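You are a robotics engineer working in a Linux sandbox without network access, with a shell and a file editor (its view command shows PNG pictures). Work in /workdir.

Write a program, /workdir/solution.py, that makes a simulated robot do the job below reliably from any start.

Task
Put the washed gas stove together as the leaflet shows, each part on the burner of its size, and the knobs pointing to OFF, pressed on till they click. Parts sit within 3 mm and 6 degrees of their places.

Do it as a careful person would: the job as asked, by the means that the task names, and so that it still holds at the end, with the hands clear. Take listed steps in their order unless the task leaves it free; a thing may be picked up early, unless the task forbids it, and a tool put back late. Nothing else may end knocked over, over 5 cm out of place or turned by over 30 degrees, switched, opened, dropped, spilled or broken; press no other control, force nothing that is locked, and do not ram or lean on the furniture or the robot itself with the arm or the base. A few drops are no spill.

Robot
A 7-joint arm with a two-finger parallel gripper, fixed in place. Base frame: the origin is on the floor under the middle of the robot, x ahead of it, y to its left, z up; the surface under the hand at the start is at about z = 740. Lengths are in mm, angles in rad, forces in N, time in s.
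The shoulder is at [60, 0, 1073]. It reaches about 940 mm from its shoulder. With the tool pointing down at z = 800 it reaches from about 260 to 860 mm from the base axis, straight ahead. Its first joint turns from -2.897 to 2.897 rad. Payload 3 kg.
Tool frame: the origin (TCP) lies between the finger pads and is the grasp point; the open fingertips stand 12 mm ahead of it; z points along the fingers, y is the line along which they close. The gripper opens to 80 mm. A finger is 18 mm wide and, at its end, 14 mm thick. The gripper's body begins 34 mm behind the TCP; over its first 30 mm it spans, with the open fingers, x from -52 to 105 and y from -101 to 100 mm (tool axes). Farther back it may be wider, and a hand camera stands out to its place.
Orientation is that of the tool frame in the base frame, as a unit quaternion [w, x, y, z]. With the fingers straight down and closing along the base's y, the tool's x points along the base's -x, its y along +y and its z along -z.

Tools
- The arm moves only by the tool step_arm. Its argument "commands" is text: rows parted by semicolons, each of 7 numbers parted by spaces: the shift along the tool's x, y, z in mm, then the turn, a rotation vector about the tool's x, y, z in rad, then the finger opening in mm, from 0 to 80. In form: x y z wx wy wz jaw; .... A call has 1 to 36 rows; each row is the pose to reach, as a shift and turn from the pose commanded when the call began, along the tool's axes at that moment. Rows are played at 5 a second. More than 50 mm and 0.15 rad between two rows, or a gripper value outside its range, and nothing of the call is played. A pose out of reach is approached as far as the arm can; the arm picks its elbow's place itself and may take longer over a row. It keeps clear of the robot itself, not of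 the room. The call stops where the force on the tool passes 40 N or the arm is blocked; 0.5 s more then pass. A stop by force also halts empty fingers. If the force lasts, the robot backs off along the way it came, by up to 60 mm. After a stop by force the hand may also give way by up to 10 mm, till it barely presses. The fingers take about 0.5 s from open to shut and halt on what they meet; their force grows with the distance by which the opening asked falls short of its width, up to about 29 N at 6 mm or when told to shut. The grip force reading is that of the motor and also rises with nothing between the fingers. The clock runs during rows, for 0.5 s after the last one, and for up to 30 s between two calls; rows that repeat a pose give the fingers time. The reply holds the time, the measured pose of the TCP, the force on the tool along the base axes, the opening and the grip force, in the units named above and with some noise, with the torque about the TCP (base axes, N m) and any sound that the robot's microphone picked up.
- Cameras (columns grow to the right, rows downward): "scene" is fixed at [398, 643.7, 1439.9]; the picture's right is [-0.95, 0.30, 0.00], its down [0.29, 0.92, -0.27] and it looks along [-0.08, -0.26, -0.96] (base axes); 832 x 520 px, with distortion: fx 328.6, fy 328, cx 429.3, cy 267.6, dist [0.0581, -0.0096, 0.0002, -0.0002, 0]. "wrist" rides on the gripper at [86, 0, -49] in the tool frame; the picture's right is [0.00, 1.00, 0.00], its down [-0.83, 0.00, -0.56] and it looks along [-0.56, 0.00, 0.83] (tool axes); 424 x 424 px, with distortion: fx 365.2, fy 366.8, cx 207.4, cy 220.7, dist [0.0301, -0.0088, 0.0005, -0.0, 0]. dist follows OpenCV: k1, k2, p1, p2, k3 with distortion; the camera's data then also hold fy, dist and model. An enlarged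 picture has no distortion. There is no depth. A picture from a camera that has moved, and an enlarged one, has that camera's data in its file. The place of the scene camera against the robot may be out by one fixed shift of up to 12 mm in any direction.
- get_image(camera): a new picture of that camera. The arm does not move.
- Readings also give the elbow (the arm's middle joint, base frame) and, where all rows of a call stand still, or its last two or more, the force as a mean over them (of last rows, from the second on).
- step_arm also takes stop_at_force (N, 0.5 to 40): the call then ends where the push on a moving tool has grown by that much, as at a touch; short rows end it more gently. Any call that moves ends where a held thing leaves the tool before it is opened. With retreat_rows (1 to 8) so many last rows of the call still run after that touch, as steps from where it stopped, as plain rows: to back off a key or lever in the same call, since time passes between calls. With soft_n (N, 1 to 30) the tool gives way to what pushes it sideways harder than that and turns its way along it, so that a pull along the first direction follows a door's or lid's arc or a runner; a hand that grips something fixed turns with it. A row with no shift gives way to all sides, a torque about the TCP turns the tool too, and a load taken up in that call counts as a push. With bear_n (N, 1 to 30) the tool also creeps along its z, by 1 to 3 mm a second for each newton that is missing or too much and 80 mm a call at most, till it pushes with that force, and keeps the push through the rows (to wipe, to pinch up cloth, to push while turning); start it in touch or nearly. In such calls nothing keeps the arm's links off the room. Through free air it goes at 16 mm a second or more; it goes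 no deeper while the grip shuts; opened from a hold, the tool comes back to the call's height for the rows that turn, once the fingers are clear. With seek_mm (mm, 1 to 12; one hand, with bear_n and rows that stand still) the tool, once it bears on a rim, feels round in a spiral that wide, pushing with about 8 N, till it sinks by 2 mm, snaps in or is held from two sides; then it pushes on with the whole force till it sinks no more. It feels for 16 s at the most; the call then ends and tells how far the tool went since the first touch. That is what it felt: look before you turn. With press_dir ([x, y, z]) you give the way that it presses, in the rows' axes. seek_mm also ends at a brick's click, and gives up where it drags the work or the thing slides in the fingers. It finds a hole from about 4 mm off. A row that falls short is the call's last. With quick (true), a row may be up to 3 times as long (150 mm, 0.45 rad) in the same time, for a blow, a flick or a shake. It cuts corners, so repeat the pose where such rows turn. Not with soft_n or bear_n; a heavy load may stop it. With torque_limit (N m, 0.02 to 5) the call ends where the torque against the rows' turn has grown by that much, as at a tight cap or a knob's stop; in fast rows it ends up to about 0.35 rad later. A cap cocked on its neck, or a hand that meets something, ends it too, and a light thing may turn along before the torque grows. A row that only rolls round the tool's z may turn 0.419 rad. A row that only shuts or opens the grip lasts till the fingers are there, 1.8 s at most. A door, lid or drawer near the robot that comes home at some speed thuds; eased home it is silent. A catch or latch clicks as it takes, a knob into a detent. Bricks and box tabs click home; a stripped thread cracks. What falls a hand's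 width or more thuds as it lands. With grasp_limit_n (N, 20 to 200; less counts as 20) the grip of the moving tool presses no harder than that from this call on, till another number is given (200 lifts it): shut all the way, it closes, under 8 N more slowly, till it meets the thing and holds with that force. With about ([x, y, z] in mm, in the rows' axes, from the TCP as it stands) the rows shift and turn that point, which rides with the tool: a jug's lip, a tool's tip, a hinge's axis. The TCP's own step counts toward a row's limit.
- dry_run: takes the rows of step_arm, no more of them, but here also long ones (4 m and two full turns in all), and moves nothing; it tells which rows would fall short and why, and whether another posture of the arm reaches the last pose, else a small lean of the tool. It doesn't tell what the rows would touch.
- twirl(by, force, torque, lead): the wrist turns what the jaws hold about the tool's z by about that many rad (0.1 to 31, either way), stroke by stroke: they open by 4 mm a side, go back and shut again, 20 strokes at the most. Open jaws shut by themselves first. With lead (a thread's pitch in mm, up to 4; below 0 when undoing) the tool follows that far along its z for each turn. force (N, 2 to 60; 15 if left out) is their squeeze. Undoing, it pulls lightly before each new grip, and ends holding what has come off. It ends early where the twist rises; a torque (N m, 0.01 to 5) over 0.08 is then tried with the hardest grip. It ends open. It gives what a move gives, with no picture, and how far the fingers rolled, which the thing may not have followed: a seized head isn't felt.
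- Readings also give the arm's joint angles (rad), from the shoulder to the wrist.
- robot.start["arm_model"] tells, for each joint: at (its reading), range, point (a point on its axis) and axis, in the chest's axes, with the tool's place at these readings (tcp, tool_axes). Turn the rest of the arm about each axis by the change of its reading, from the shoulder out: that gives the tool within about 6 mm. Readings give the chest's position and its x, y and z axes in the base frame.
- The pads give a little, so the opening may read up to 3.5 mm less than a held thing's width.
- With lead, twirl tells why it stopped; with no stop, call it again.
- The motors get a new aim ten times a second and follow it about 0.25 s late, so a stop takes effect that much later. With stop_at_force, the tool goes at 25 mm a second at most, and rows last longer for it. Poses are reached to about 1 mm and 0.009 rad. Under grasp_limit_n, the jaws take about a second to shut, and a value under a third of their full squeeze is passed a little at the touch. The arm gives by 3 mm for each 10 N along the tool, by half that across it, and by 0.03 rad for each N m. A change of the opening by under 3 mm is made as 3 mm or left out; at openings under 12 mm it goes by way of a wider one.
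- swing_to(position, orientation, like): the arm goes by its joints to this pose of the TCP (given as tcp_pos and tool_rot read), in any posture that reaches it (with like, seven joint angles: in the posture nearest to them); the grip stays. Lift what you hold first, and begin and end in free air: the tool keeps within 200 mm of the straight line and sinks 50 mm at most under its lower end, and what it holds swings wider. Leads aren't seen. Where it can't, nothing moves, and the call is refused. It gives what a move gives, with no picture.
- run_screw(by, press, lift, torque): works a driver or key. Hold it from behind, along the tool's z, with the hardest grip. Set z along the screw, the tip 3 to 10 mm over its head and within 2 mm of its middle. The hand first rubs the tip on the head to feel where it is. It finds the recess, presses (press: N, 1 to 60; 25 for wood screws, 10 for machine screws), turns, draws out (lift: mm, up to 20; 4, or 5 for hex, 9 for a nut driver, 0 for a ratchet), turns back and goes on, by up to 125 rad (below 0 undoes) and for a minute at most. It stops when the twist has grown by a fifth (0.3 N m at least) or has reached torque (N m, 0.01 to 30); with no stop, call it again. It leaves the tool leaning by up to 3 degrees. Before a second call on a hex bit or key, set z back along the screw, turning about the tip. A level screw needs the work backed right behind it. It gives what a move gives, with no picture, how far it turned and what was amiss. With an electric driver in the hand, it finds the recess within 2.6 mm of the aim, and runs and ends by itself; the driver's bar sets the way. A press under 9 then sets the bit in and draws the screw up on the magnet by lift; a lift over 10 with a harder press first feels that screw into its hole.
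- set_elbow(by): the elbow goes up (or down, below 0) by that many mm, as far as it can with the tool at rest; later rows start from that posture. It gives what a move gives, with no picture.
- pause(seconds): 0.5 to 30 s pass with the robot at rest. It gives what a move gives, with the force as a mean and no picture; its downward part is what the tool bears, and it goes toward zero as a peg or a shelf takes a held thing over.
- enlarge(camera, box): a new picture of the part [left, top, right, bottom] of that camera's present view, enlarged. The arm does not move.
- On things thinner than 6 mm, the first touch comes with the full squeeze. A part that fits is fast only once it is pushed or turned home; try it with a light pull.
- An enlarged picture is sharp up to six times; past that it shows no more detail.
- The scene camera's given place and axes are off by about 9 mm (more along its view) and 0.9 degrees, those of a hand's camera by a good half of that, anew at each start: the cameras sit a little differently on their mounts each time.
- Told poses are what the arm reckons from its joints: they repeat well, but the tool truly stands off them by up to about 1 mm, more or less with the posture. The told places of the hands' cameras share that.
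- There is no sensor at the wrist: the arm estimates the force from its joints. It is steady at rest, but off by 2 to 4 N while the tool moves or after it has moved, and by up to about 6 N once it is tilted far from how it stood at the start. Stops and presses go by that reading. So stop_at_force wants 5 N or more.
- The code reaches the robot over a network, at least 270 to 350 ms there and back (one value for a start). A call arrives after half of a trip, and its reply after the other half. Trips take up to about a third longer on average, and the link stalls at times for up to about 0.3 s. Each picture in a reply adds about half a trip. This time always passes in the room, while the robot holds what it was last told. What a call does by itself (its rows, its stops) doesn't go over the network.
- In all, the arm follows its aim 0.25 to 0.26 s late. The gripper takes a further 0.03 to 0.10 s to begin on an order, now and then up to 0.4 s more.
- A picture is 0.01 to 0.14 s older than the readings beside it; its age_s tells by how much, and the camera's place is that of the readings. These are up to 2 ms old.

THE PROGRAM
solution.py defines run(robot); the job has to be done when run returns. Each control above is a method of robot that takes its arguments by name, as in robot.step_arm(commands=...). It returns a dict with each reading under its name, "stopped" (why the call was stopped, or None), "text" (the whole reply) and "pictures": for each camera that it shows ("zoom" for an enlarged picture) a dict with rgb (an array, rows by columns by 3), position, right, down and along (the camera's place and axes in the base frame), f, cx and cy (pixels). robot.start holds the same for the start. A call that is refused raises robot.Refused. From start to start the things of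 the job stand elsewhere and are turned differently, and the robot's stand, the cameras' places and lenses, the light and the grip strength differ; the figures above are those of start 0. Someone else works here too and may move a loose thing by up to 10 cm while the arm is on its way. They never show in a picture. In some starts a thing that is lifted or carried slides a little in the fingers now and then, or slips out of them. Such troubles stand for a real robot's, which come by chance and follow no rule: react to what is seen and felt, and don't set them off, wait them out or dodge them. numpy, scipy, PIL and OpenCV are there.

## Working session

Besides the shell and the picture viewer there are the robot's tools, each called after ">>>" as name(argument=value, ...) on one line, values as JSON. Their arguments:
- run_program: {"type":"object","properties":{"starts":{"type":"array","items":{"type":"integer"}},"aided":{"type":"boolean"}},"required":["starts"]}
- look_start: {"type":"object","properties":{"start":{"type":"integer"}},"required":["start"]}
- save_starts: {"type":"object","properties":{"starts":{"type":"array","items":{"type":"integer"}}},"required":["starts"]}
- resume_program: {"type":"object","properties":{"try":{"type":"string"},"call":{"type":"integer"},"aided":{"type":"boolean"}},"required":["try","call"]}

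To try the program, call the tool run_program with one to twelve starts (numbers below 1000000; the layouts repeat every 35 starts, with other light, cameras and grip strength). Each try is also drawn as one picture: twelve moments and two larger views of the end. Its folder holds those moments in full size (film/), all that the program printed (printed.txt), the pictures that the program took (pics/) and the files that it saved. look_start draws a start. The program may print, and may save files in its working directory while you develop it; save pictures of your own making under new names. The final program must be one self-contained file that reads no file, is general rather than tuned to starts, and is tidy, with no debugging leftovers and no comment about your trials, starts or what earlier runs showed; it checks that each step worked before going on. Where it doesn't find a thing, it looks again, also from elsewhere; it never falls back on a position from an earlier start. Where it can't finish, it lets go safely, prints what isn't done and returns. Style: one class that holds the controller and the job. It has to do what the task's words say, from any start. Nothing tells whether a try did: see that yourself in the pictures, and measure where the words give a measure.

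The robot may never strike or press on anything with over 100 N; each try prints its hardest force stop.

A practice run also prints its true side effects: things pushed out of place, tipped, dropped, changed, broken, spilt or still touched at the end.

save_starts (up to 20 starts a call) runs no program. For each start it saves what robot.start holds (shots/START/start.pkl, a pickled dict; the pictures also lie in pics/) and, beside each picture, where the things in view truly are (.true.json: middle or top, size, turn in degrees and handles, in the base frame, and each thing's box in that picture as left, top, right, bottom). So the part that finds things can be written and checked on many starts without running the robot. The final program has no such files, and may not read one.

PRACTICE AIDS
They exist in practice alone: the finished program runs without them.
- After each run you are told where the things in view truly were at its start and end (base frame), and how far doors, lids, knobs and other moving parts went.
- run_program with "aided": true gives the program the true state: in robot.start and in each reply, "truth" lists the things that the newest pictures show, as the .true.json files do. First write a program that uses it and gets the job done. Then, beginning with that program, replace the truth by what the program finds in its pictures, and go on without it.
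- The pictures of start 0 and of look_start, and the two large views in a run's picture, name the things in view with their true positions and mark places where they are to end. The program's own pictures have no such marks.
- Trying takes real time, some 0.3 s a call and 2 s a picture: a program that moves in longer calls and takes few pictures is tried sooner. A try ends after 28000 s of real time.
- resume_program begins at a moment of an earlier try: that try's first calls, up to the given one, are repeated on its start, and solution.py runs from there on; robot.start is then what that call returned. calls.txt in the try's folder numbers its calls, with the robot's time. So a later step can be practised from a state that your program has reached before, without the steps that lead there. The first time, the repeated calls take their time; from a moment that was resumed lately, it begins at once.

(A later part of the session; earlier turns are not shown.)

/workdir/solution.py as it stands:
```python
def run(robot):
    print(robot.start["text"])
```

```bash
cd /workdir && cp tmp/final_v4.py solution.py && cat tmp/lg.py; cat tmp/xlib.py | head -60; python3 - <<'EOF'
import glob,re,numpy as np
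rows=[]
for f in sorted(glob.glob('runs/*/diag.txt')):
    run=int(f.split('/')[1][:3])
    if run<18 or 44<=run<=48: continue
    name=None
    for l in open(f):
        if l.startswith('=='): name=l[3:24]
        m=re.match(r'\s+load pic (\d+) True w ([\d.]+) q ([-\d.]+)/([-\d.]+) off \[(.*?)\] \[(.*?)\](?: vs truth \[(.*?)\])?',l)
        if m:
            off=np.array(m.group(5).split(),float); tr=np.array(m.group(7).split(),float) if m.group(7) else np.zeros(3)
            if np.abs(off).max()>3.5 or np.abs(tr).max()>2.5 or float(m.group(4))<0.7: print(f.split('/')[1],name,l.strip()[5:130])
EOF
```

```text
import pickle,cv2,numpy as np,sys,glob
def load(run):
    d=pickle.load(open(glob.glob(f'/workdir/runs/{run}/log.pkl')[0],'rb'))
    for l in d['log']: l['picture']['rgb']=cv2.imdecode(l['picture']['rgb'],cv2.IMREAD_UNCHANGED)
    return d
def sheet(ims,cols=4,path='/workdir/tmp/a.png',scale=1):
    ims=list(ims)
    while len(ims)%cols: ims.append(np.zeros_like(ims[0]))
    im=np.vstack([np.hstack(ims[i:i+cols]) for i in range(0,len(ims),cols)])[...,::-1]
    if scale!=1: im=cv2.resize(im,None,fx=scale,fy=scale,interpolation=cv2.INTER_AREA)
    cv2.imwrite(path,im)
def label(im,t):
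    im=im.copy(); cv2.putText(im,t,(4,16),0,0.5,(255,0,255),1); return im
if __name__=='__main__':
    d=load(sys.argv[1]); L=d['log']; idx=eval(sys.argv[2])
    sheet([label(L[i]['picture']['rgb'],f"{i%len(L)} {L[i]['tag'][:40]}") for i in idx],int(sys.argv[3]) if len(sys.argv)>3 else 4,scale=float(sys.argv[4]) if len(sys.argv)>4 else 1)
import numpy as np, pickle, json
from scipy.spatial.transform import Rotation as Rot
import cv2
D=np.radians
def q2R(q): return Rot.from_quat([q[1],q[2],q[3],q[0]]).as_matrix()
def rv(v): return Rot.from_rotvec(v).as_matrix()
def down(yaw,pitch=0,roll=0):
    return rv([0,0,yaw])@np.diag([-1.,1,-1])@rv([0,-pitch,0])@rv([roll,0,0])
CAMP=np.array([85.7,0,-49.4]); CAMA=np.array([-0.5626,0,0.8268]); CAMT=np.arcsin(0.5626)
class X:
    def __init__(s,r):
        s.r=r; s.jaw=r.start['width'] if r.start['width']>70 else 0; s.log=[]; s.note(r.start); s.verbose=False
        s.T={}
        for t in r.start.get('truth',[]): s.T.setdefault(t['name'],[]).append(t)
        if 'gas stove' in s.T:
            st=s.T['gas stove'][0]; s.a=D(st['yaw']); s.c=np.array(st['centre'][:2]+[0.]); s.yaw=s.a+np.pi/2
    def S(s,u,v,z): return s.c+rv([0,0,s.a])@[u,v,z]
    def note(s,o):
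        s.o=o; s.p=np.array(o['tcp_pos']); s.R=q2R(o['tool_rot'])
    def go(s,p,R=None,step=45,hold=1,**kw):
        p=np.array(p,float); R=s.R if R is None else R
        d=s.R.T@(p-s.p); w=Rot.from_matrix(s.R.T@R).as_rotvec()
        n=int(max(np.linalg.norm(d)/step,np.linalg.norm(w)/0.14))+1
        rows=[list(d*(i/n))+list(w*(i/n))+[s.jaw] for i in range(1,n+1)]
        rows+=[rows[-1]]*hold
        o=s.r.step_arm(commands='; '.join(' '.join('%.4f'%v for v in r) for r in rows),**kw)
        s.note(o)
        e=s.p-p; er=Rot.from_matrix(R.T@s.R).as_rotvec()
        if s.verbose or o['stopped'] or np.linalg.norm(e)>3: print('go',p.round(1),'err',e.round(1),er.round(3),o['stopped'],o['ft_force'],o['width'],[l for l in o['text'].split('\n')[7:] if not l.startswith(('joint','elbow','chest'))])
        return o
    def grip(s,w,**kw):
        s.jaw=w
        o=s.r.step_arm(commands='; '.join(['0 0 0 0 0 0 %.1f'%w]*2),**kw); s.note(o); return o
    def view(s,target,yaw,pitch,dist,roll=0):
        R=down(yaw,pitch-CAMT,roll)
        cam=np.array(target)-dist*R@CAMA
        return s.go(cam-R@CAMP,R)
    def pic(s,tag,cam='wrist'):
        o=s.r.get_image(camera=cam); s.log.append((tag,o['pictures'][cam],s.o['tcp_pos'],s.o['tool_rot'],o.get('truth'))); s.last=o['pictures'][cam]; s.cam=cam; return o
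    def zoom(s,tag,P,size):
        c=s.last; d=np.array(P)-c['position']; z=d@c['along']; H,W=c['rgb'].shape[:2]
        u=c['cx']+c['f']*(d@c['right'])/z; v=c['cy']+c['f']*(d@c['down'])/z; h=c['f']*size/z/2
        h=min(max(h,36),H/2-1); hw=h*W/H; u=np.clip(u,hw,W-hw); v=np.clip(v,h,H-h)
        o=s.r.enlarge(camera=s.cam,box=[int(u-hw),int(v-h),int(u-hw)+int(2*hw),int(v-h)+int(2*h)])
        s.log.append((tag,o['pictures']['zoom'],s.o['tcp_pos'],s.o['tool_rot'],o.get('truth'))); return o
    def save(s): pickle.dump(s.log,open('log.pkl','wb'))
018_start1 small drip dish small pic 32 True w 0.0 q 0.36/0.92 off [-8.5 -1.6  0.1] [-0.5 -0.1  0.2] vs truth [-0.1 -0.4  0.8] tilt 0.5/1 dyaw 0.0
018_start1 small drip dish small pic 33 True w 0.0 q 0.96/0.96 off [-8.4 -2.2 -0. ] [-0.5 -0.7  0.2] vs truth [ 0.7 -0.7  0.5] tilt 0.8/1 dyaw 0.0
018_start1 medium drip dish medi pic 37 True w 0.0 q 0.78/0.89 off [-5.2  1.6 -0.3] [ 0.1 -0.5  0.2] vs truth [-0.2 -0.1  0.9] tilt 0.4/1 dyaw 0.0
018_start1 medium drip dish medi pic 38 True w 0.0 q 0.86/0.86 off [-5.1  1.5 -0.3] [ 0.3 -0.7  0.2] vs truth [0.3 0.4 0.9] tilt 0.3/1 dyaw 0.0
018_start1 pan support large [-5 pic 80 True w 6.8 q 0.68/0.68 off [ 0.   0.1 -0.2] [-0.7  0.7  0.3] vs truth [ 0.9 -0.1 -0.7] tilt 0.3/0 dyaw 0.7
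018_start1 pan support small [-3 pic 84 True w 6.8 q 0.66/0.66 off [ 0.2  0.1 -0.1] [-0.4 -0.2  0.3] vs truth [ 0.2  0.4 -0.6] tilt 0.2/0 dyaw 0.4
018_start1 pan support small [-3 pic 85 True w 6.8 q 0.68/0.68 off [0.3 0.2 0.2] [-0.3 -0.1  0.3] vs truth [ 0.2 -0.3 -0.6] tilt 0.2/0 dyaw -0.2
018_start1 pan support medium [- pic 89 True w 6.8 q 0.64/0.64 off [-0.  -0.1 -0.8] [0.1 0.3 0.3] vs truth [0.6 0.9 0.1] tilt 0.8/0 dyaw 0.3
018_start1 pan support medium [- pic 90 True w 6.8 q 0.58/0.62 off [-0.  -0.1 -0.8] [0.1 0.3 0.3] vs truth [1.  2.  2.9] tilt 0.2/4 dyaw 0.6
018_start18 large drip dish large pic 24 True w 0.0 q 0.74/0.91 off [-5.7  2.3  0.2] [-0.5  0.9  0.1] vs truth [-0.3  0.4  1.5] tilt 1.4/3 dyaw 0.0
018_start18 large drip dish large pic 25 True w 0.0 q 0.93/0.93 off [-5.6  2.6  0.4] [-0.6  1.8  0.1] vs truth [-1.6  0.9  1.1] tilt 0.9/2 dyaw 0.0
018_start18 medium drip dish medi pic 34 True w 2.0 q 0.70/0.92 off [-4.  -0.5  1.7] [-0.1 -1.8  0.2] vs truth [-0.1  0.5  1.7] tilt 1.6/2 dyaw 0.0
018_start18 medium drip dish medi pic 35 True w 2.0 q 0.93/0.93 off [-3.9 -0.4  2.1] [-0.2 -2.3  0.2] vs truth [-1.2  0.9  0.7] tilt 0.4/1 dyaw 0.0
018_start18 pan support small [-5 pic 74 True w 6.8 q 0.68/0.68 off [-0.1  0.5 -0.2] [-0.1  0.1 -0.2] vs truth [-2.1  0.2  0.9] tilt 0.7/1 dyaw -0.2
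018_start18 knob large [403.  64. pic 85 True w 11.0 q 0.88/0.88 off [-0.3  0.4 -0.5] [ 0.3  0.1 -0.2] vs truth [-0.5  2.7  0.5] tilt 0.2/0 dyaw -0.5
018_start2 medium drip dish medi pic 39 True w 0.0 q 0.43/0.92 off [-9.9 -1.7 -0.1] [-0.  -0.3 -0.4] vs truth [ 0.2 -0.1  1. ] tilt 0.4/1 dyaw 0.0
018_start2 medium drip dish medi pic 40 True w 0.0 q 0.83/0.83 off [-9.8 -1.5 -0.2] [-0.3 -0.1 -0.4] vs truth [-0.5 -0.6  0.7] tilt 0.5/1 dyaw 0.0
018_start3 large drip dish large pic 25 True w 0.0 q 0.64/0.90 off [-1.5  2.7  5.4] [3.  2.3 0.3] vs truth [0.  0.4 1.5] tilt 4.1/4 dyaw 0.0
018_start3 small drip dish small pic 30 True w 0.0 q 0.69/0.88 off [-3.  -3.5  8.8] [-4.2  3.2 -0.1] vs truth [ 0.3 -1.1  1.6] tilt 4.4/4 dyaw 0.0
018_start3 medium drip dish medi pic 34 True w 0.0 q 0.65/0.93 off [ 5.  -1.6  0. ] [-0.3 -0.5 -0.3] vs truth [ 0.1 -1.1  1.6] tilt 0.4/1 dyaw 0.0
018_start3 medium drip dish medi pic 35 True w 0.0 q 0.91/0.91 off [ 5.4 -1.8 -0.5] [-0.4 -0.6 -0.3] vs truth [ 0.4 -1.4  1.9] tilt 0.5/1 dyaw 0.0
018_start3 medium burner cap med pic 64 True w 54.8 q 0.63/0.63 off [-1.1  0.2 -1. ] [-0.8  0.1 -0.1] vs truth [-2.8  0.6 -0.2] tilt 2.9/0 dyaw 0.0
018_start3 small burner cap smal pic 71 True w 44.5 q 0.68/0.69 off [-0.7 -0.3 -0.9] [-0.3  0.2 -0. ] vs truth [-0.9 -0.8 -0.3] tilt 0.7/0 dyaw 0.0
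018_start3 small burner cap smal pic 72 True w 44.2 q 0.16/0.86 off [ 3.6 -0.   0.1] [-0.5 -0.5 -0. ] vs truth [ 2.3 -2.1  2.8] tilt 0.8/1 dyaw 0.0
018_start3 small burner cap smal pic 73 True w 44.2 q 0.69/0.72 off [ 3.4 -0.2  0.1] [-0.4 -0.6 -0. ] vs truth [ 2.3 -2.7  2.5] tilt 0.3/1 dyaw 0.0
018_start3 pan support large [-5 pic 78 True w 6.8 q 0.67/0.67 off [-0.5 -0.4 -0.6] [ 0.  -0.2 -0.2] vs truth [0.4 0.4 0.9] tilt 1.3/0 dyaw -0.1
018_start3 pan support large [-5 pic 79 True w 6.8 q 0.61/0.64 off [-0.6 -0.8 -0.1] [ 0.3 -0.4  0.1] vs truth [0.5 0.1 0.6] tilt 0.2/1 dyaw -0.1
018_start3 pan support small [-5 pic 83 True w 6.8 q 0.66/0.66 off [-0.1 -0.3 -0.1] [-0.1  0.3 -0.3] vs truth [1.7 0.1 1.2] tilt 0.9/0 dyaw -0.0
018_start3 pan support small [-5 pic 84 True w 6.8 q 0.66/0.68 off [ 0.2 -0.4  0.2] [-0.4  0.9 -0.3] vs truth [0.3 0.5 0.4] tilt 0.6/1 dyaw -0.7
018_start3 pan support medium [- pic 88 True w 6.8 q 0.61/0.63 off [-1.6 -0.4 -0.2] [-0.2  0.4 -0.3] vs truth [0.2 0.5 1. ] tilt 1.2/0 dyaw 0.0
018_start3 pan support medium [- pic 89 True w 6.8 q 0.55/0.62 off [ 2.4 -0.3  3.9] [-4.1 -4.1 -0.1] vs truth [1.  0.3 0.5] tilt 6.1/6 dyaw -0.3
018_start4 large drip dish large pic 28 True w 0.0 q 0.93/0.93 off [-4.5  1.5 -1. ] [-0.2  0.5  0.2] vs truth [-0.8 -0.4  1.7] tilt 0.3/1 dyaw 0.0
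018_start4 large drip dish large pic 29 True w 0.0 q 0.95/0.95 off [-4.9  1.8 -0.7] [-0.1  0.6  0.1] vs truth [-1.1  0.   1.8] tilt 0.6/1 dyaw 0.0
018_start4 large drip dish large pic 30 True w 0.0 q 0.94/0.94 off [-4.9  1.4 -0.6] [0.  0.7 0.1] vs truth [-0.7 -0.5  1.1] tilt 0.8/1 dyaw 0.0
018_start4 large drip dish large pic 31 True w 0.0 q 0.95/0.95 off [-5.1  1.2 -0.7] [0.  0.6 0.1] vs truth [-0.8  0.1  1.7] tilt 0.8/1 dyaw 0.0
018_start4 large drip dish large pic 32 True w 0.0 q 0.93/0.93 off [-4.9  1.2 -0.9] [0.1 0.7 0.1] vs truth [-0.8  0.1  2. ] tilt 1.0/2 dyaw 0.0
018_start4 large drip dish large pic 33 True w 0.0 q 0.93/0.93 off [-4.9  1.3 -0.8] [0.  0.7 0.1] vs truth [-0.4  0.2  1.6] tilt 1.1/2 dyaw 0.0
018_start4 large drip dish large pic 34 True w 0.0 q 0.94/0.94 off [-5.1  1.1 -0.6] [0.  0.6 0.1] vs truth [-0.  -0.2  1.6] tilt 1.2/2 dyaw 0.0
018_start4 large drip dish large pic 35 True w 0.0 q 0.91/0.91 off [-5.1  0.9 -0.5] [-0.   0.3  0.1] vs truth [-0.5 -0.8  1.5] tilt 1.0/2 dyaw 0.0
018_start4 large drip dish large pic 36 True w 0.0 q 0.90/0.90 off [-4.9  0.6 -0.5] [-0.   0.1  0.1] vs truth [-0.7 -0.9  1.5] tilt 1.0/2 dyaw 0.0
018_start4 large drip dish large pic 37 True w 0.0 q 0.91/0.91 off [-5.   0.7 -0.5] [-0.1  0.1  0.1] vs truth [-1.1 -0.5  1.7] tilt 1.1/2 dyaw 0.0
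018_start4 large drip dish large pic 38 True w 0.0 q 0.92/0.92 off [-5.   1.  -0.3] [-0.2  0.1  0.1] vs truth [-0.6 -0.4  1.6] tilt 1.2/2 dyaw 0.0
018_start4 large drip dish large pic 39 True w 0.0 q 0.96/0.96 off [-4.6  1.9 -0.1] [0.  0.6 0.1] vs truth [ 0.4 -0.7  2.2] tilt 0.0/1 dyaw 0.0
018_start4 medium drip dish medi pic 48 True w 0.3 q 0.56/0.88 off [-11.2  -1.2   0.3] [-0.1 -0.6  0.1] vs truth [0.7 0.7 0.9] tilt 0.3/1 dyaw 0.0
018_start4 medium drip dish medi pic 49 True w 0.3 q 0.94/0.94 off [-10.6  -1.1   0.1] [-0.7 -0.7  0.1] vs truth [ 0.2 -0.2  1. ] tilt 0.7/1 dyaw 0.0
018_start4 large drip dish large pic 55 True w 0.0 q 0.52/0.95 off [-8.7  1.3  0. ] [0.2 0.8 0.1] vs truth [-0.7 -0.8  2.3] tilt 0.9/1 dyaw 0.0
018_start4 large drip dish large pic 56 True w 0.0 q 0.84/0.84 off [-8.6  0.6  0.7] [-0.4  1.2  0.1] vs truth [-1.1 -1.   0.5] tilt 0.9/1 dyaw 0.0
018_start4 large drip dish large pic 57 True w 0.0 q 0.85/0.85 off [-8.8  0.9  0.8] [-0.2  1.4  0.1] vs truth [-0.9 -0.4  0.5] tilt 1.0/1 dyaw 0.0
018_start4 large drip dish large pic 58 True w 0.0 q 0.85/0.85 off [-9.1  1.2  0.9] [-0.2  1.4  0.1] vs truth [-0.5 -0.3  0.7] tilt 1.1/1 dyaw 0.0
018_start4 large drip dish large pic 59 True w 0.0 q 0.86/0.86 off [-9.1  1.1  1.2] [-0.   1.5  0.1] vs truth [-0.8 -0.5  0.7] tilt 1.2/1 dyaw 0.0
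018_start4 large drip dish large pic 60 True w 0.0 q 0.88/0.88 off [-9.5  1.4  1.2] [0.1 1.5 0.1] vs truth [ 0.3 -0.2  0.1] tilt 1.3/1 dyaw 0.0
018_start4 large drip dish large pic 61 True w 0.0 q 0.85/0.85 off [-9.4  1.3  1.5] [0.1 1.6 0.1] vs truth [-0.3 -0.6 -0.2] tilt 1.2/1 dyaw 0.0
018_start4 large drip dish large pic 62 True w 0.0 q 0.85/0.85 off [-9.3  1.3  1.6] [0.2 1.6 0.1] vs truth [-0.7 -0.9 -0.2] tilt 1.4/1 dyaw 0.0
018_start4 large drip dish large pic 63 True w 0.0 q 0.86/0.86 off [-9.6  1.1  1.4] [0.2 1.5 0.1] vs truth [-0.  -0.4 -0.3] tilt 1.7/2 dyaw 0.0
018_start4 large drip dish large pic 64 True w 0.0 q 0.86/0.86 off [-9.5  1.2  1.5] [0.2 1.5 0.1] vs truth [-0.  -0.3  0.1] tilt 1.8/2 dyaw 0.0
018_start4 large drip dish large pic 65 True w 0.0 q 0.85/0.85 off [-9.3  1.5  1.6] [0.1 1.4 0.1] vs truth [ 0.2  0.3 -0.6] tilt 1.8/2 dyaw 0.0
018_start4 large drip dish large pic 66 True w 0.0 q 0.84/0.84 off [-9.7  1.1  1.8] [0.  1.5 0.1] vs truth [ 0.  -0.8 -0.3] tilt 1.9/2 dyaw 0.0
018_start4 large drip dish large pic 67 True w 0.0 q 0.93/0.93 off [-9.3  1.3  0.6] [0.5 0.9 0.1] vs truth [ 0.  -0.8  1.1] tilt 0.9/1 dyaw 0.0
018_start4 large drip dish large pic 71 True w 0.0 q 0.65/0.94 off [10.5  1.3  0.7] [ 0.4  0.6 -0. ] vs truth [ 0.2 -0.   1.9] tilt 0.8/1 dyaw 0.0
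018_start4 large drip dish large pic 72 True w 0.0 q 0.93/0.93 off [10.5  1.   0.9] [ 0.5  0.5 -0.1] vs truth [-0.2  0.3  1.4] tilt 0.2/1 dyaw 0.0
018_start4 large drip dish large pic 73 True w 0.0 q 0.93/0.93 off [10.4  1.3  0.9] [ 0.6  0.5 -0.1] vs truth [-0.6 -0.   1.2] tilt 0.3/1 dyaw 0.0
018_start4 large drip dish large pic 74 True w 0.0 q 0.91/0.91 off [10.2  1.2  1. ] [ 0.5  0.6 -0.1] vs truth [-0.   0.3  1.6] tilt 0.4/1 dyaw 0.0
018_start4 large drip dish large pic 75 True w 0.0 q 0.93/0.93 off [10.3  1.2  1. ] [ 0.5  0.5 -0.1] vs truth [-0.5  0.4  1.4] tilt 0.6/1 dyaw 0.0
018_start4 large drip dish large pic 76 True w 0.0 q 0.93/0.93 off [10.4  1.   0.7] [ 0.6  0.4 -0.1] vs truth [-0.5 -0.6  1.5] tilt 0.7/1 dyaw 0.0
018_start4 large drip dish large pic 77 True w 0.0 q 0.93/0.93 off [10.3  1.3  1.1] [ 0.7  0.4 -0.1] vs truth [-0.8 -0.1  1.5] tilt 0.7/1 dyaw 0.0
018_start4 large drip dish large pic 78 True w 0.0 q 0.94/0.94 off [10.2  1.3  0.9] [ 0.7  0.4 -0.1] vs truth [-0.7  0.5  1.2] tilt 0.9/1 dyaw 0.0
018_start4 large drip dish large pic 79 True w 0.0 q 0.94/0.94 off [9.8 1.4 0.8] [ 0.6  0.4 -0.1] vs truth [0.  0.5 2. ] tilt 0.8/1 dyaw 0.0
018_start4 large drip dish large pic 80 True w 0.0 q 0.92/0.92 off [10.1  1.2  1. ] [ 0.5  0.4 -0.1] vs truth [-0.7  0.1  1.6] tilt 1.3/2 dyaw 0.0
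018_start4 large drip dish large pic 81 True w 0.0 q 0.93/0.93 off [10.5  1.2  1. ] [ 0.6  0.3 -0.1] vs truth [-0.4 -0.1  1.7] tilt 1.4/2 dyaw 0.0
018_start4 large drip dish large pic 82 True w 0.0 q 0.92/0.92 off [10.2  1.2  1.2] [ 0.6  0.4 -0.1] vs truth [-0.3 -0.2  1.7] tilt 1.4/2 dyaw 0.0
018_start4 large drip dish large pic 83 True w 0.0 q 0.96/0.96 off [10.4  1.3  1.2] [ 0.6  0.4 -0.1] vs truth [-0.4  0.   1.6] tilt 0.2/0 dyaw 0.0
018_start4 large drip dish large pic 87 True w 0.0 q 0.60/0.93 off [-10.5   1.3   0.3] [ 0.8 -0.   0. ] vs truth [ 0.5 -0.4  1.4] tilt 0.8/1 dyaw 0.0
018_start4 large drip dish large pic 88 True w 0.0 q 0.90/0.90 off [-9.1  1.4  2.7] [-0.6  2.   0. ] vs truth [-1.1  0.   1.9] tilt 2.6/3 dyaw 0.0
018_start4 large drip dish large pic 89 True w 0.0 q 0.91/0.91 off [-9.   1.7  3. ] [-0.6  2.2  0. ] vs truth [-1.  -0.4  1.2] tilt 2.8/3 dyaw 0.0
018_start4 large drip dish large pic 90 True w 0.0 q 0.83/0.83 off [-9.   1.6  4. ] [-0.9  2.9  0. ] vs truth [-0.7 -0.2  0.5] tilt 3.6/3 dyaw 0.0
018_start4 large drip dish large pic 91 True w 0.0 q 0.83/0.83 off [-9.6  1.3  4. ] [-0.8  3.   0. ] vs truth [-0.4 -0.2  0.2] tilt 3.1/2 dyaw 0.0
018_start4 large drip dish large pic 92 True w 0.0 q 0.82/0.82 off [-9.4  1.5  4.4] [-0.8  3.   0. ] vs truth [-0.2 -0.3  0.2] tilt 3.2/3 dyaw 0.0
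018_start4 large drip dish large pic 93 True w 0.0 q 0.85/0.85 off [-9.4  1.5  4.7] [-0.7  2.9  0. ] vs truth [-0.7 -0.3 -0.3] tilt 3.2/3 dyaw 0.0
< truncated lines 141-554 >
...0.0
032_start54 small drip dish small pic 33 True w 0.0 q 0.96/0.96 off [ 9.6 -1.8 -0.8] [1.  0.3 0.1] vs truth [ 0.5 -0.3  2.2] tilt 0.5/1 dyaw 0.0
032_start54 medium drip dish medi pic 37 True w 0.0 q 0.58/0.91 off [ 7.2 -1.4  0.1] [-0.  -0.5  0. ] vs truth [-0.4 -0.3  3.1] tilt 0.3/1 dyaw 0.0
032_start54 medium drip dish medi pic 38 True w 0.0 q 0.97/0.97 off [ 6.8 -1.9 -0.3] [ 0.6 -0.5  0. ] vs truth [ 0.1 -0.8  2.5] tilt 0.9/1 dyaw 0.0
032_start54 large burner cap larg pic 69 True w 44.3 q 0.93/0.93 off [ 0.4 -0.6 -0.7] [-0.1  0.9  0. ] vs truth [-0.4  0.6  2.6] tilt 44.1/45 dyaw 0.0
032_start54 medium burner cap med pic 79 True w 54.3 q 0.65/0.65 off [-0.4 -0.3  0. ] [ 0.   0.5 -0.3] vs truth [-0.3  0.6  1.8] tilt 0.6/0 dyaw 0.0
032_start54 pan support small [-5 pic 89 True w 6.8 q 0.68/0.68 off [-0.3 -0.4 -0.3] [0.  0.1 0.2] vs truth [-0.1  0.2  1. ] tilt 0.4/0 dyaw 0.4
032_start55 small drip dish small pic 32 True w 0.0 q 0.43/0.96 off [10.4 -1.2 -0.6] [ 0.2  0.3 -0.2] vs truth [ 0.3 -0.2  1.4] tilt 0.5/1 dyaw 0.0
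032_start55 small drip dish small pic 33 True w 0.0 q 0.94/0.94 off [10.9 -1.6 -0.2] [ 0.1  0.7 -0.2] vs truth [-0.1 -0.1  0.8] tilt 0.4/0 dyaw 0.0
032_start55 pan support large [-5 pic 85 True w 6.7 q 0.69/0.69 off [0.4 0.4 1. ] [-0.4  0.4 -0. ] vs truth [-0.3 -0.9  0.2] tilt 0.2/0 dyaw 0.4
032_start55 pan support medium [- pic 94 True w 6.7 q 0.69/0.69 off [-0.6  0.3  0.7] [-0.5 -0.5  0.1] vs truth [-0.1 -0.3  0.5] tilt 0.1/0 dyaw 0.0
034_start119 large drip dish large pic 24 True w 0.0 q 0.75/0.93 off [-9.6 -1.3 -0.2] [ 0.7 -0.  -0.2] vs truth [ 0.5 -0.7  1.5] tilt 0.8/1 dyaw 0.0
034_start119 large drip dish large pic 25 True w 0.0 q 0.94/0.94 off [-9.7 -0.9 -0.5] [ 1.  -0.1 -0.3] vs truth [-0.1 -0.4  1.5] tilt 0.4/1 dyaw 0.0
034_start119 medium drip dish medi pic 34 True w 0.0 q 0.72/0.92 off [10.2 -1.   0.1] [-1.  -0.2 -0.1] vs truth [-1.  -0.2  1.5] tilt 1.1/1 dyaw 0.0
034_start119 medium drip dish medi pic 35 True w 0.0 q 0.94/0.94 off [10.2 -1.1  0.4] [-1.  -0.2 -0.1] vs truth [-0.3 -0.1  0.9] tilt 0.2/0 dyaw 0.0
034_start119 small burner cap smal pic 59 True w 44.5 q 0.65/0.67 off [-0.2  0.4 -0.1] [-0.1 -0.3  0.1] vs truth [-1.   0.8  0.8] tilt 0.2/0 dyaw 0.0
034_start119 medium burner cap med pic 64 True w 54.7 q 0.52/0.54 off [ 0.3 -0.5  0.6] [ 0.2 -0.1  0.4] vs truth [0.5 0.3 0.8] tilt 0.3/0 dyaw 0.0
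034_start119 pan support large [-5 pic 69 True w 6.8 q 0.66/0.68 off [ 0.   0.3 -1.9] [ 0.   0.1 -0.4] vs truth [-0.7  0.6  1.8] tilt 1.0/0 dyaw -0.4
034_start119 pan support small [-3 pic 74 True w 6.8 q 0.64/0.64 off [-0.6  0.5 -1.1] [-0.  -0.  -0.3] vs truth [-1.  -0.   0.8] tilt 0.6/0 dyaw -0.2
034_start119 pan support small [-3 pic 75 True w 6.8 q 0.65/0.68 off [-0.6  0.6 -1.6] [ 0.3  0.6 -0.4] vs truth [-0.1  0.5 -0. ] tilt 0.8/1 dyaw 0.1
034_start119 pan support medium [- pic 79 True w 6.8 q 0.65/0.66 off [ 0.4  0.9 -0.9] [-0.1  0.2 -0.4] vs truth [-0.6  0.5  1.3] tilt 1.0/0 dyaw -0.6
034_start119 pan support medium [- pic 80 True w 6.8 q 0.68/0.68 off [-0.2  0.4 -1.2] [ 0.1  0.3 -0.5] vs truth [-0.3  0.1  0.8] tilt 0.3/1 dyaw -0.1
039_start132 large drip dish large pic 24 True w 0.0 q 0.64/0.94 off [-5.   1.6 -0.6] [-0.   0.2 -0.3] vs truth [ 0.4 -1.3  1.7] tilt 0.3/1 dyaw 0.0
039_start132 large drip dish large pic 25 True w 0.0 q 0.89/0.89 off [-4.8  1.  -0.1] [-0.1  0.3 -0.3] vs truth [-1.   0.8  1.6] tilt 0.2/1 dyaw 0.0
039_start132 small drip dish small pic 29 True w 0.0 q 0.75/0.83 off [2.8 0.1 1.2] [1.3 4.9 0.6] vs truth [-133.3   68.4   37.6] tilt 5.1/0 dyaw 0.0
039_start132 small drip dish small pic 30 True w 0.0 q 0.66/0.81 off [-4.7 -1.1  1.3] [-0.4 -0.1 -0.1] vs truth [-286.5  467.9   92.6] tilt 5.2/0 dyaw 0.0
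039_start132 medium drip dish medi pic 46 True w 0.0 q 0.77/0.78 off [0.4 1.  0. ] [-0.4 -0.2  0.1] vs truth [-288.1  229.2  -15.6] tilt 4.9/0 dyaw 0.0
039_start132 medium drip dish medi pic 47 True w 0.0 q 0.63/0.66 off [ 0.1  1.  -0.3] [-0.5 -0.4  0.1] vs truth [ 119.3 -119.9   35.1] tilt 0.2/0 dyaw 0.0
039_start132 medium drip dish medi pic 78 True w 0.0 q 0.77/0.79 off [0.9 1.1 0.3] [-0.1  0.4 -0.1] vs truth [-285.   250.6  -18.2] tilt 0.5/0 dyaw 0.0
039_start132 medium drip dish medi pic 96 True w 0.0 q 0.76/0.84 off [-5.2 -0.6 -0.4] [-0.3  0.2  0. ] vs truth [ 288.2 -462.8  -20.2] tilt 0.5/0 dyaw 0.0
039_start132 medium drip dish medi pic 97 True w 0.0 q 0.80/0.81 off [-4.2  0.3  1.1] [-0.8 -1.4  0. ] vs truth [ 119.5 -121.3   32.9] tilt 1.7/0 dyaw 0.0
039_start132 medium drip dish medi pic 98 True w 0.0 q 0.82/0.82 off [-4.   0.9  1.4] [-1.2 -1.7  0. ] vs truth [ 118.9 -120.9   32. ] tilt 0.4/0 dyaw 0.0
039_start132 medium drip dish medi pic 99 True w 0.0 q 0.82/0.82 off [-3.8  1.7  1.3] [-1.9 -1.6  0. ] vs truth [ 118.3 -120.3   32.2] tilt 0.2/0 dyaw 0.0
039_start132 medium drip dish medi pic 100 True w 0.0 q 0.83/0.83 off [-3.7  1.7  1.2] [-2.3 -1.5  0. ] vs truth [ 118.8 -119.6   32.4] tilt 0.3/0 dyaw 0.0
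039_start132 medium drip dish medi pic 101 True w 0.0 q 0.83/0.83 off [-3.6  2.   1. ] [-2.6 -1.5  0. ] vs truth [ 119.  -120.5   33.1] tilt 0.3/0 dyaw 0.0
039_start132 medium drip dish medi pic 102 True w 0.0 q 0.81/0.81 off [-3.4  2.   0.8] [-2.8 -1.4  0. ] vs truth [ 119.6 -120.7   32.9] tilt 0.1/0 dyaw 0.0
039_start132 medium drip dish medi pic 103 True w 0.0 q 0.79/0.83 off [-3.1  2.1  1.3] [-2.9 -2.3  0. ] vs truth [ 118.4 -119.6   31.6] tilt 1.0/0 dyaw 0.0
039_start132 medium drip dish medi pic 104 True w 0.0 q 0.83/0.83 off [-2.9  2.   1.6] [-2.9 -2.5  0. ] vs truth [ 118.7 -119.8   31.7] tilt 0.5/0 dyaw 0.0
039_start132 medium drip dish medi pic 105 True w 0.0 q 0.79/0.82 off [-3.1  2.   1.7] [-2.7 -2.8  0.1] vs truth [ 119.5 -119.7   32.7] tilt 0.8/0 dyaw 0.0
039_start132 medium drip dish medi pic 106 True w 0.0 q 0.79/0.79 off [-3.1  1.8  1.9] [-2.6 -2.8  0.1] vs truth [ 119.6 -120.    32.6] tilt 0.7/0 dyaw 0.0
039_start132 medium drip dish medi pic 107 True w 0.0 q 0.81/0.81 off [-3.4  1.7  1.9] [-2.6 -2.9  0.1] vs truth [ 119.1 -119.5   33.2] tilt 0.7/0 dyaw 0.0
039_start132 medium drip dish medi pic 108 True w 0.0 q 0.74/0.79 off [-3.5  1.5  2.3] [-2.3 -3.1  0.1] vs truth [ 119.3 -118.5   31. ] tilt 0.9/0 dyaw 0.0
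039_start132 medium drip dish medi pic 109 True w 0.0 q 0.83/0.83 off [-3.6  1.1  2.5] [-2.  -3.4  0.1] vs truth [ 293.  -463.3  -42.9] tilt 0.6/0 dyaw 0.0
039_start132 medium drip dish medi pic 113 True w 0.0 q 0.75/0.79 off [ 0.4 -0.8  0.9] [-0.2  0.1  0.1] vs truth [ 294.5 -461.7  -20.6] tilt 0.5/0 dyaw 0.0
039_start132 medium drip dish medi pic 114 True w 0.0 q 0.74/0.84 off [-6.1 -0.   5.6] [-2.1 -0.8  0.1] vs truth [ 113.1 -120.    29.6] tilt 2.1/0 dyaw 0.0
039_start132 medium drip dish medi pic 115 True w 0.0 q 0.84/0.84 off [-6.2  0.4  5.7] [-2.5 -0.6  0.1] vs truth [ 118.7 -118.7   32.8] tilt 0.7/0 dyaw 0.0
039_start132 medium drip dish medi pic 116 True w 0.0 q 0.86/0.86 off [-6.4  0.5  5.6] [-2.5 -0.5  0.1] vs truth [ 119.3 -119.9   33.1] tilt 0.6/0 dyaw 0.0
039_start132 medium drip dish medi pic 117 True w 0.0 q 0.87/0.87 off [-6.3  0.3  5.7] [-2.6 -0.4  0.1] vs truth [ 118.7 -119.6   33. ] tilt 0.5/0 dyaw 0.0
039_start132 medium drip dish medi pic 124 True w 1.5 q 0.69/0.85 off [4.6 0.1 3.5] [ 1.  -0.5 -0.1] vs truth [ 121.3 -125.7   40.8] tilt 1.2/0 dyaw 0.0
039_start132 medium drip dish medi pic 125 True w 1.5 q 0.85/0.85 off [5.5 0.1 3.4] [ 1.3 -0.2 -0.1] vs truth [ 118.4 -119.1   34.4] tilt 0.3/0 dyaw 0.0
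039_start132 medium drip dish medi pic 126 True w 1.1 q 0.83/0.83 off [6.  0.5 3.3] [ 1.3  0.1 -0.1] vs truth [ 118.9 -119.4   33. ] tilt 0.6/0 dyaw 0.0
039_start132 medium drip dish medi pic 127 True w 1.1 q 0.87/0.87 off [6.5 0.3 3.9] [ 1.1  0.7 -0.1] vs truth [ 119.2 -120.6   32.2] tilt 0.7/0 dyaw 0.0
039_start132 medium drip dish medi pic 128 True w 1.1 q 0.87/0.87 off [ 6.9 -0.1  4.3] [ 1.   1.3 -0.1] vs truth [ 119.2 -119.8   32.8] tilt 0.6/0 dyaw 0.0
039_start132 medium drip dish medi pic 129 True w 1.1 q 0.84/0.84 off [6.9 0.5 4.4] [ 1.   1.6 -0.1] vs truth [ 118.9 -120.2   32.8] tilt 0.5/0 dyaw 0.0
039_start132 medium drip dish medi pic 130 True w 1.1 q 0.85/0.85 off [7.3 0.2 4.5] [ 1.3  2.4 -0.1] vs truth [ 117.9 -120.1   32.4] tilt 0.8/0 dyaw 0.0
039_start132 medium drip dish medi pic 131 True w 1.1 q 0.86/0.86 off [7.5 0.5 4.7] [ 1.8  2.9 -0.1] vs truth [ 118.8 -120.    31.5] tilt 1.5/0 dyaw 0.0
039_start132 medium drip dish medi pic 132 True w 1.1 q 0.85/0.85 off [7.9 0.6 4.8] [ 1.7  2.5 -0.1] vs truth [ 119.4 -120.8   32.4] tilt 0.4/0 dyaw 0.0
039_start132 medium drip dish medi pic 133 True w 0.7 q 0.83/0.83 off [8.2 0.4 5.3] [ 2.   3.  -0.1] vs truth [ 118.3 -120.8   32.4] tilt 0.8/0 dyaw 0.0
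039_start132 medium drip dish medi pic 134 True w 0.7 q 0.85/0.85 off [8.3 0.7 5.2] [ 2.1  3.  -0.1] vs truth [ 119.2 -119.7   33.3] tilt 0.2/0 dyaw 0.0
039_start132 medium drip dish medi pic 135 True w 0.7 q 0.83/0.83 off [8.7 0.6 5.7] [ 2.5  3.3 -0.1] vs truth [ 118.6 -119.9   33.1] tilt 0.6/0 dyaw 0.0
039_start132 medium drip dish medi pic 136 True w 0.7 q 0.85/0.85 off [8.9 0.8 5.3] [ 2.6  3.1 -0.1] vs truth [ 119.  -119.9   34.5] tilt 0.2/0 dyaw 0.0
039_start132 medium drip dish medi pic 137 True w 0.7 q 0.85/0.85 off [9.1 1.3 5.4] [ 3.   2.8 -0.1] vs truth [ 126.  -128.2   22.8] tilt 1.0/0 dyaw 0.0
039_start132 medium drip dish medi pic 141 True w 0.0 q 0.74/0.79 off [3.5 0.6 0.7] [-5.   2.2  0.9] vs truth [ 123.7 -124.4   44.7] tilt 5.1/0 dyaw 0.0
039_start132 medium drip dish medi pic 142 True w 0.0 q 0.80/0.81 off [3.5 0.9 0.6] [-5.   2.3  0.9] vs truth [ 119.7 -119.7   34.3] tilt 0.2/0 dyaw 0.0
039_start138 small drip dish small pic 29 True w 0.0 q 0.60/0.93 off [-3.8 -1.2  0.2] [-0.7  0.8  0.3] vs truth [-0.8 -0.7  0.9] tilt 1.0/1 dyaw 0.0
039_start138 small drip dish small pic 30 True w 0.0 q 0.94/0.94 off [-3.9 -1.1  0. ] [-0.9  0.8  0.3] vs truth [ 0.5 -1.5  0.8] tilt 0.2/0 dyaw 0.0
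039_start138 large drip dish large pic 37 True w 1.3 q 0.52/0.91 off [ 7.4 -0.1  0.6] [-0.   0.3  0.1] vs truth [-0.5 -0.6  1.9] tilt 0.6/1 dyaw 0.0
039_start138 large drip dish large pic 38 True w 1.0 q 0.89/0.89 off [ 8.8 -1.1  2. ] [-1.   1.2  0.1] vs truth [ 0.5 -1.3  1.5] tilt 1.4/2 dyaw 0.0
039_start138 pan support large [-5 pic 77 True w 6.7 q 0.69/0.69 off [-1.1  0.  -0.5] [ 0.2 -0.1 -0.4] vs truth [ 0.6 -0.6  0.6] tilt 1.0/0 dyaw -0.2
039_start138 pan support large [-5 pic 78 True w 6.7 q 0.66/0.66 off [-0.7 -0.1 -0.9] [ 0.2 -0.3 -0.4] vs truth [-0.  -1.   1.5] tilt 0.3/1 dyaw -0.3
039_start138 pan support small [-5 pic 83 True w 6.7 q 0.64/0.65 off [ 1.6 -0.3  1.6] [ 1.7 -1.4 -0.2] vs truth [ 0.1 -0.5  1.7] tilt 2.2/4 dyaw 0.0
039_start138 pan support medium [- pic 87 True w 6.7 q 0.69/0.69 off [-0.8  0.1 -1. ] [-0.4 -0.3 -0.3] vs truth [ 1.1 -0.4  0.2] tilt 0.1/0 dyaw -0.2
039_start138 pan support medium [- pic 88 True w 6.7 q 0.66/0.67 off [1.3 0.5 0.3] [-1.5 -1.3 -0.3] vs truth [-0.2 -1.1  1.4] tilt 1.4/3 dyaw -0.2
040_start132 large drip dish large pic 30 True w 0.0 q 0.74/0.90 off [-5.2  1.7 -0.4] [-0.2  0.2 -0.1] vs truth [-0.  -0.8  1.5] tilt 0.4/1 dyaw 0.0
040_start132 large drip dish large pic 31 True w 0.0 q 0.88/0.88 off [-4.8  1.1 -0.1] [-0.3  0.2 -0.1] vs truth [-0.8  0.   1.9] tilt 0.1/1 dyaw 0.0
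040_start132 small drip dish small pic 35 True w 0.0 q 0.57/0.92 off [10.  -1.9  1.6] [ 1.6 -0.4 -0.1] vs truth [0.2 0.1 1.1] tilt 1.6/2 dyaw 0.0
040_start132 small drip dish small pic 36 True w 0.0 q 0.93/0.93 off [ 9.9 -1.9  1.9] [ 1.9 -0.2 -0.1] vs truth [ 0.2 -0.2  0.8] tilt 0.6/1 dyaw 0.0
040_start132 medium drip dish medi pic 40 True w 0.0 q 0.55/0.77 off [ 4.  -0.4  0.3] [-0.5 -0.3 -0. ] vs truth [-0.7 -1.6  0.4] tilt 0.7/1 dyaw 0.0
040_start138 large drip dish large pic 30 True w 0.0 q 0.38/0.93 off [-7.  -1.4  0.6] [-0.2  1.   0.1] vs truth [ 0.1 -0.9  2.3] tilt 1.2/1 dyaw 0.0
040_start138 large drip dish large pic 31 True w 0.0 q 0.73/0.88 off [-6.6 -1.8  4.9] [1.3 2.4 0.1] vs truth [ 0.8 -1.2  1.4] tilt 2.2/2 dyaw 0.0
040_start138 small drip dish small pic 35 True w 0.0 q 0.78/0.92 off [-4.1 -1.2  0.4] [ 0.7 -0.1  0.1] vs truth [ 0.3 -1.3  1.8] tilt 0.6/1 dyaw 0.0
040_start138 small drip dish small pic 36 True w 0.0 q 0.93/0.93 off [-4.5 -1.1  0.2] [ 1.1 -0.1  0.1] vs truth [-0.2 -0.7  1.1] tilt 0.6/1 dyaw 0.0
040_start45 large drip dish large pic 33 True w 0.0 q 0.44/0.87 off [-7.3  1.   0.5] [0.4 0.3 0.2] vs truth [0.5 0.3 1.5] tilt 0.6/2 dyaw 0.0
040_start45 large drip dish large pic 34 True w 0.0 q 0.88/0.88 off [-6.9  1.1  0.5] [0.1 0.8 0.2] vs truth [-0.8 -0.7  1.3] tilt 0.3/1 dyaw 0.0
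040_start45 small drip dish small pic 38 True w 0.0 q 0.61/0.89 off [10.5 -1.4  0.1] [ 0.5 -0.6  0.1] vs truth [ 1.3 -0.2  1.6] tilt 1.1/2 dyaw 0.0
040_start45 small drip dish small pic 39 True w 0.0 q 0.91/0.91 off [10.  -2.3 -0.1] [ 1.  -0.1  0.1] vs truth [ 0.2 -0.4  1.3] tilt 0.4/1 dyaw 0.0
040_start48 large drip dish large pic 32 True w 0.0 q 0.33/0.96 off [11.4  1.4  0.5] [0.2 0.9 0.1] vs truth [-0.4  0.6  2. ] tilt 0.8/1 dyaw 0.0
040_start48 large drip dish large pic 33 True w 0.0 q 0.92/0.92 off [11.4  1.7  0.3] [0.2 1.  0.1] vs truth [0.5 0.8 2.5] tilt 0.1/1 dyaw 0.0
040_start48 small drip dish small pic 37 True w 0.0 q 0.94/0.94 off [ 1.3 -1.3  1.7] [0.2 1.1 0.3] vs truth [-0.3  0.7  2.6] tilt 1.2/2 dyaw 0.0
040_start48 medium drip dish medi pic 42 True w 0.0 q 0.90/0.90 off [ 3.1 -1.3  0.5] [-0.8 -0.1 -0.1] vs truth [-0.   0.1  2.6] tilt 0.6/1 dyaw 0.0
040_start48 medium drip dish medi pic 43 True w 0.0 q 0.97/0.97 off [ 3.5 -1.4  0.1] [-1.1 -0.1 -0.1] vs truth [-0.3  0.1  2.6] tilt 0.3/0 dyaw 0.0
043_start159 large drip dish large pic 27 True w 0.0 q 0.45/0.91 off [-10.1   1.6  -0.3] [-0.2  0.4  0. ] vs truth [-0.4 -0.7  1.8] tilt 0.8/2 dyaw 0.0
043_start159 large drip dish large pic 28 True w 0.0 q 0.94/0.94 off [-9.9  1.7 -0.6] [-0.2  0.8  0. ] vs truth [-1.1  0.5  1.9] tilt 0.4/1 dyaw 0.0
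043_start159 small drip dish small pic 32 True w 0.0 q 0.53/0.76 off [ 5.8 -0.2 -1.2] [-1.2 -0.4 -0.1] vs truth [ 0.4 -1.8  2.4] tilt 1.3/1 dyaw 0.0
043_start159 small drip dish small pic 33 True w 0.0 q 0.90/0.90 off [ 5.4 -1.1 -0.4] [-0.7 -0.6 -0.1] vs truth [-1.3 -0.7  2.5] tilt 0.7/2 dyaw 0.0
043_start159 knob medium [205. 152 pic 106 True w 35.0 q 0.71/0.77 off [ 2.8  0.4 -3. ] [ 0.  -0.1  0.1] vs truth [-0.3 -0.7  2.9] tilt 0.2/0 dyaw -8.8
052_start194 small drip dish small pic 30 True w 0.6 q 0.54/0.91 off [ 9.6 -1.3  1.6] [ 1.4  0.1 -0.2] vs truth [-0.8 -0.4  1.5] tilt 1.4/2 dyaw 0.0
052_start194 small drip dish small pic 31 True w 0.6 q 0.92/0.92 off [10.5 -1.7  1.7] [ 2.   0.4 -0.2] vs truth [-0.2 -0.   2.1] tilt 0.8/1 dyaw 0.0
052_start194 medium drip dish medi pic 35 True w 0.0 q 0.56/0.89 off [ 7.4 -1.1  1.4] [ 0.1 -1.1  0.1] vs truth [ 0.4 -0.9  2.5] tilt 1.1/1 dyaw 0.0
052_start194 pan support medium [- pic 150 True w 6.8 q 0.68/0.69 off [-1.2  0.3 -0.6] [-0.2  0.4 -0.3] vs truth [0.1 0.3 0.9] tilt 0.4/0 dyaw -0.4
```

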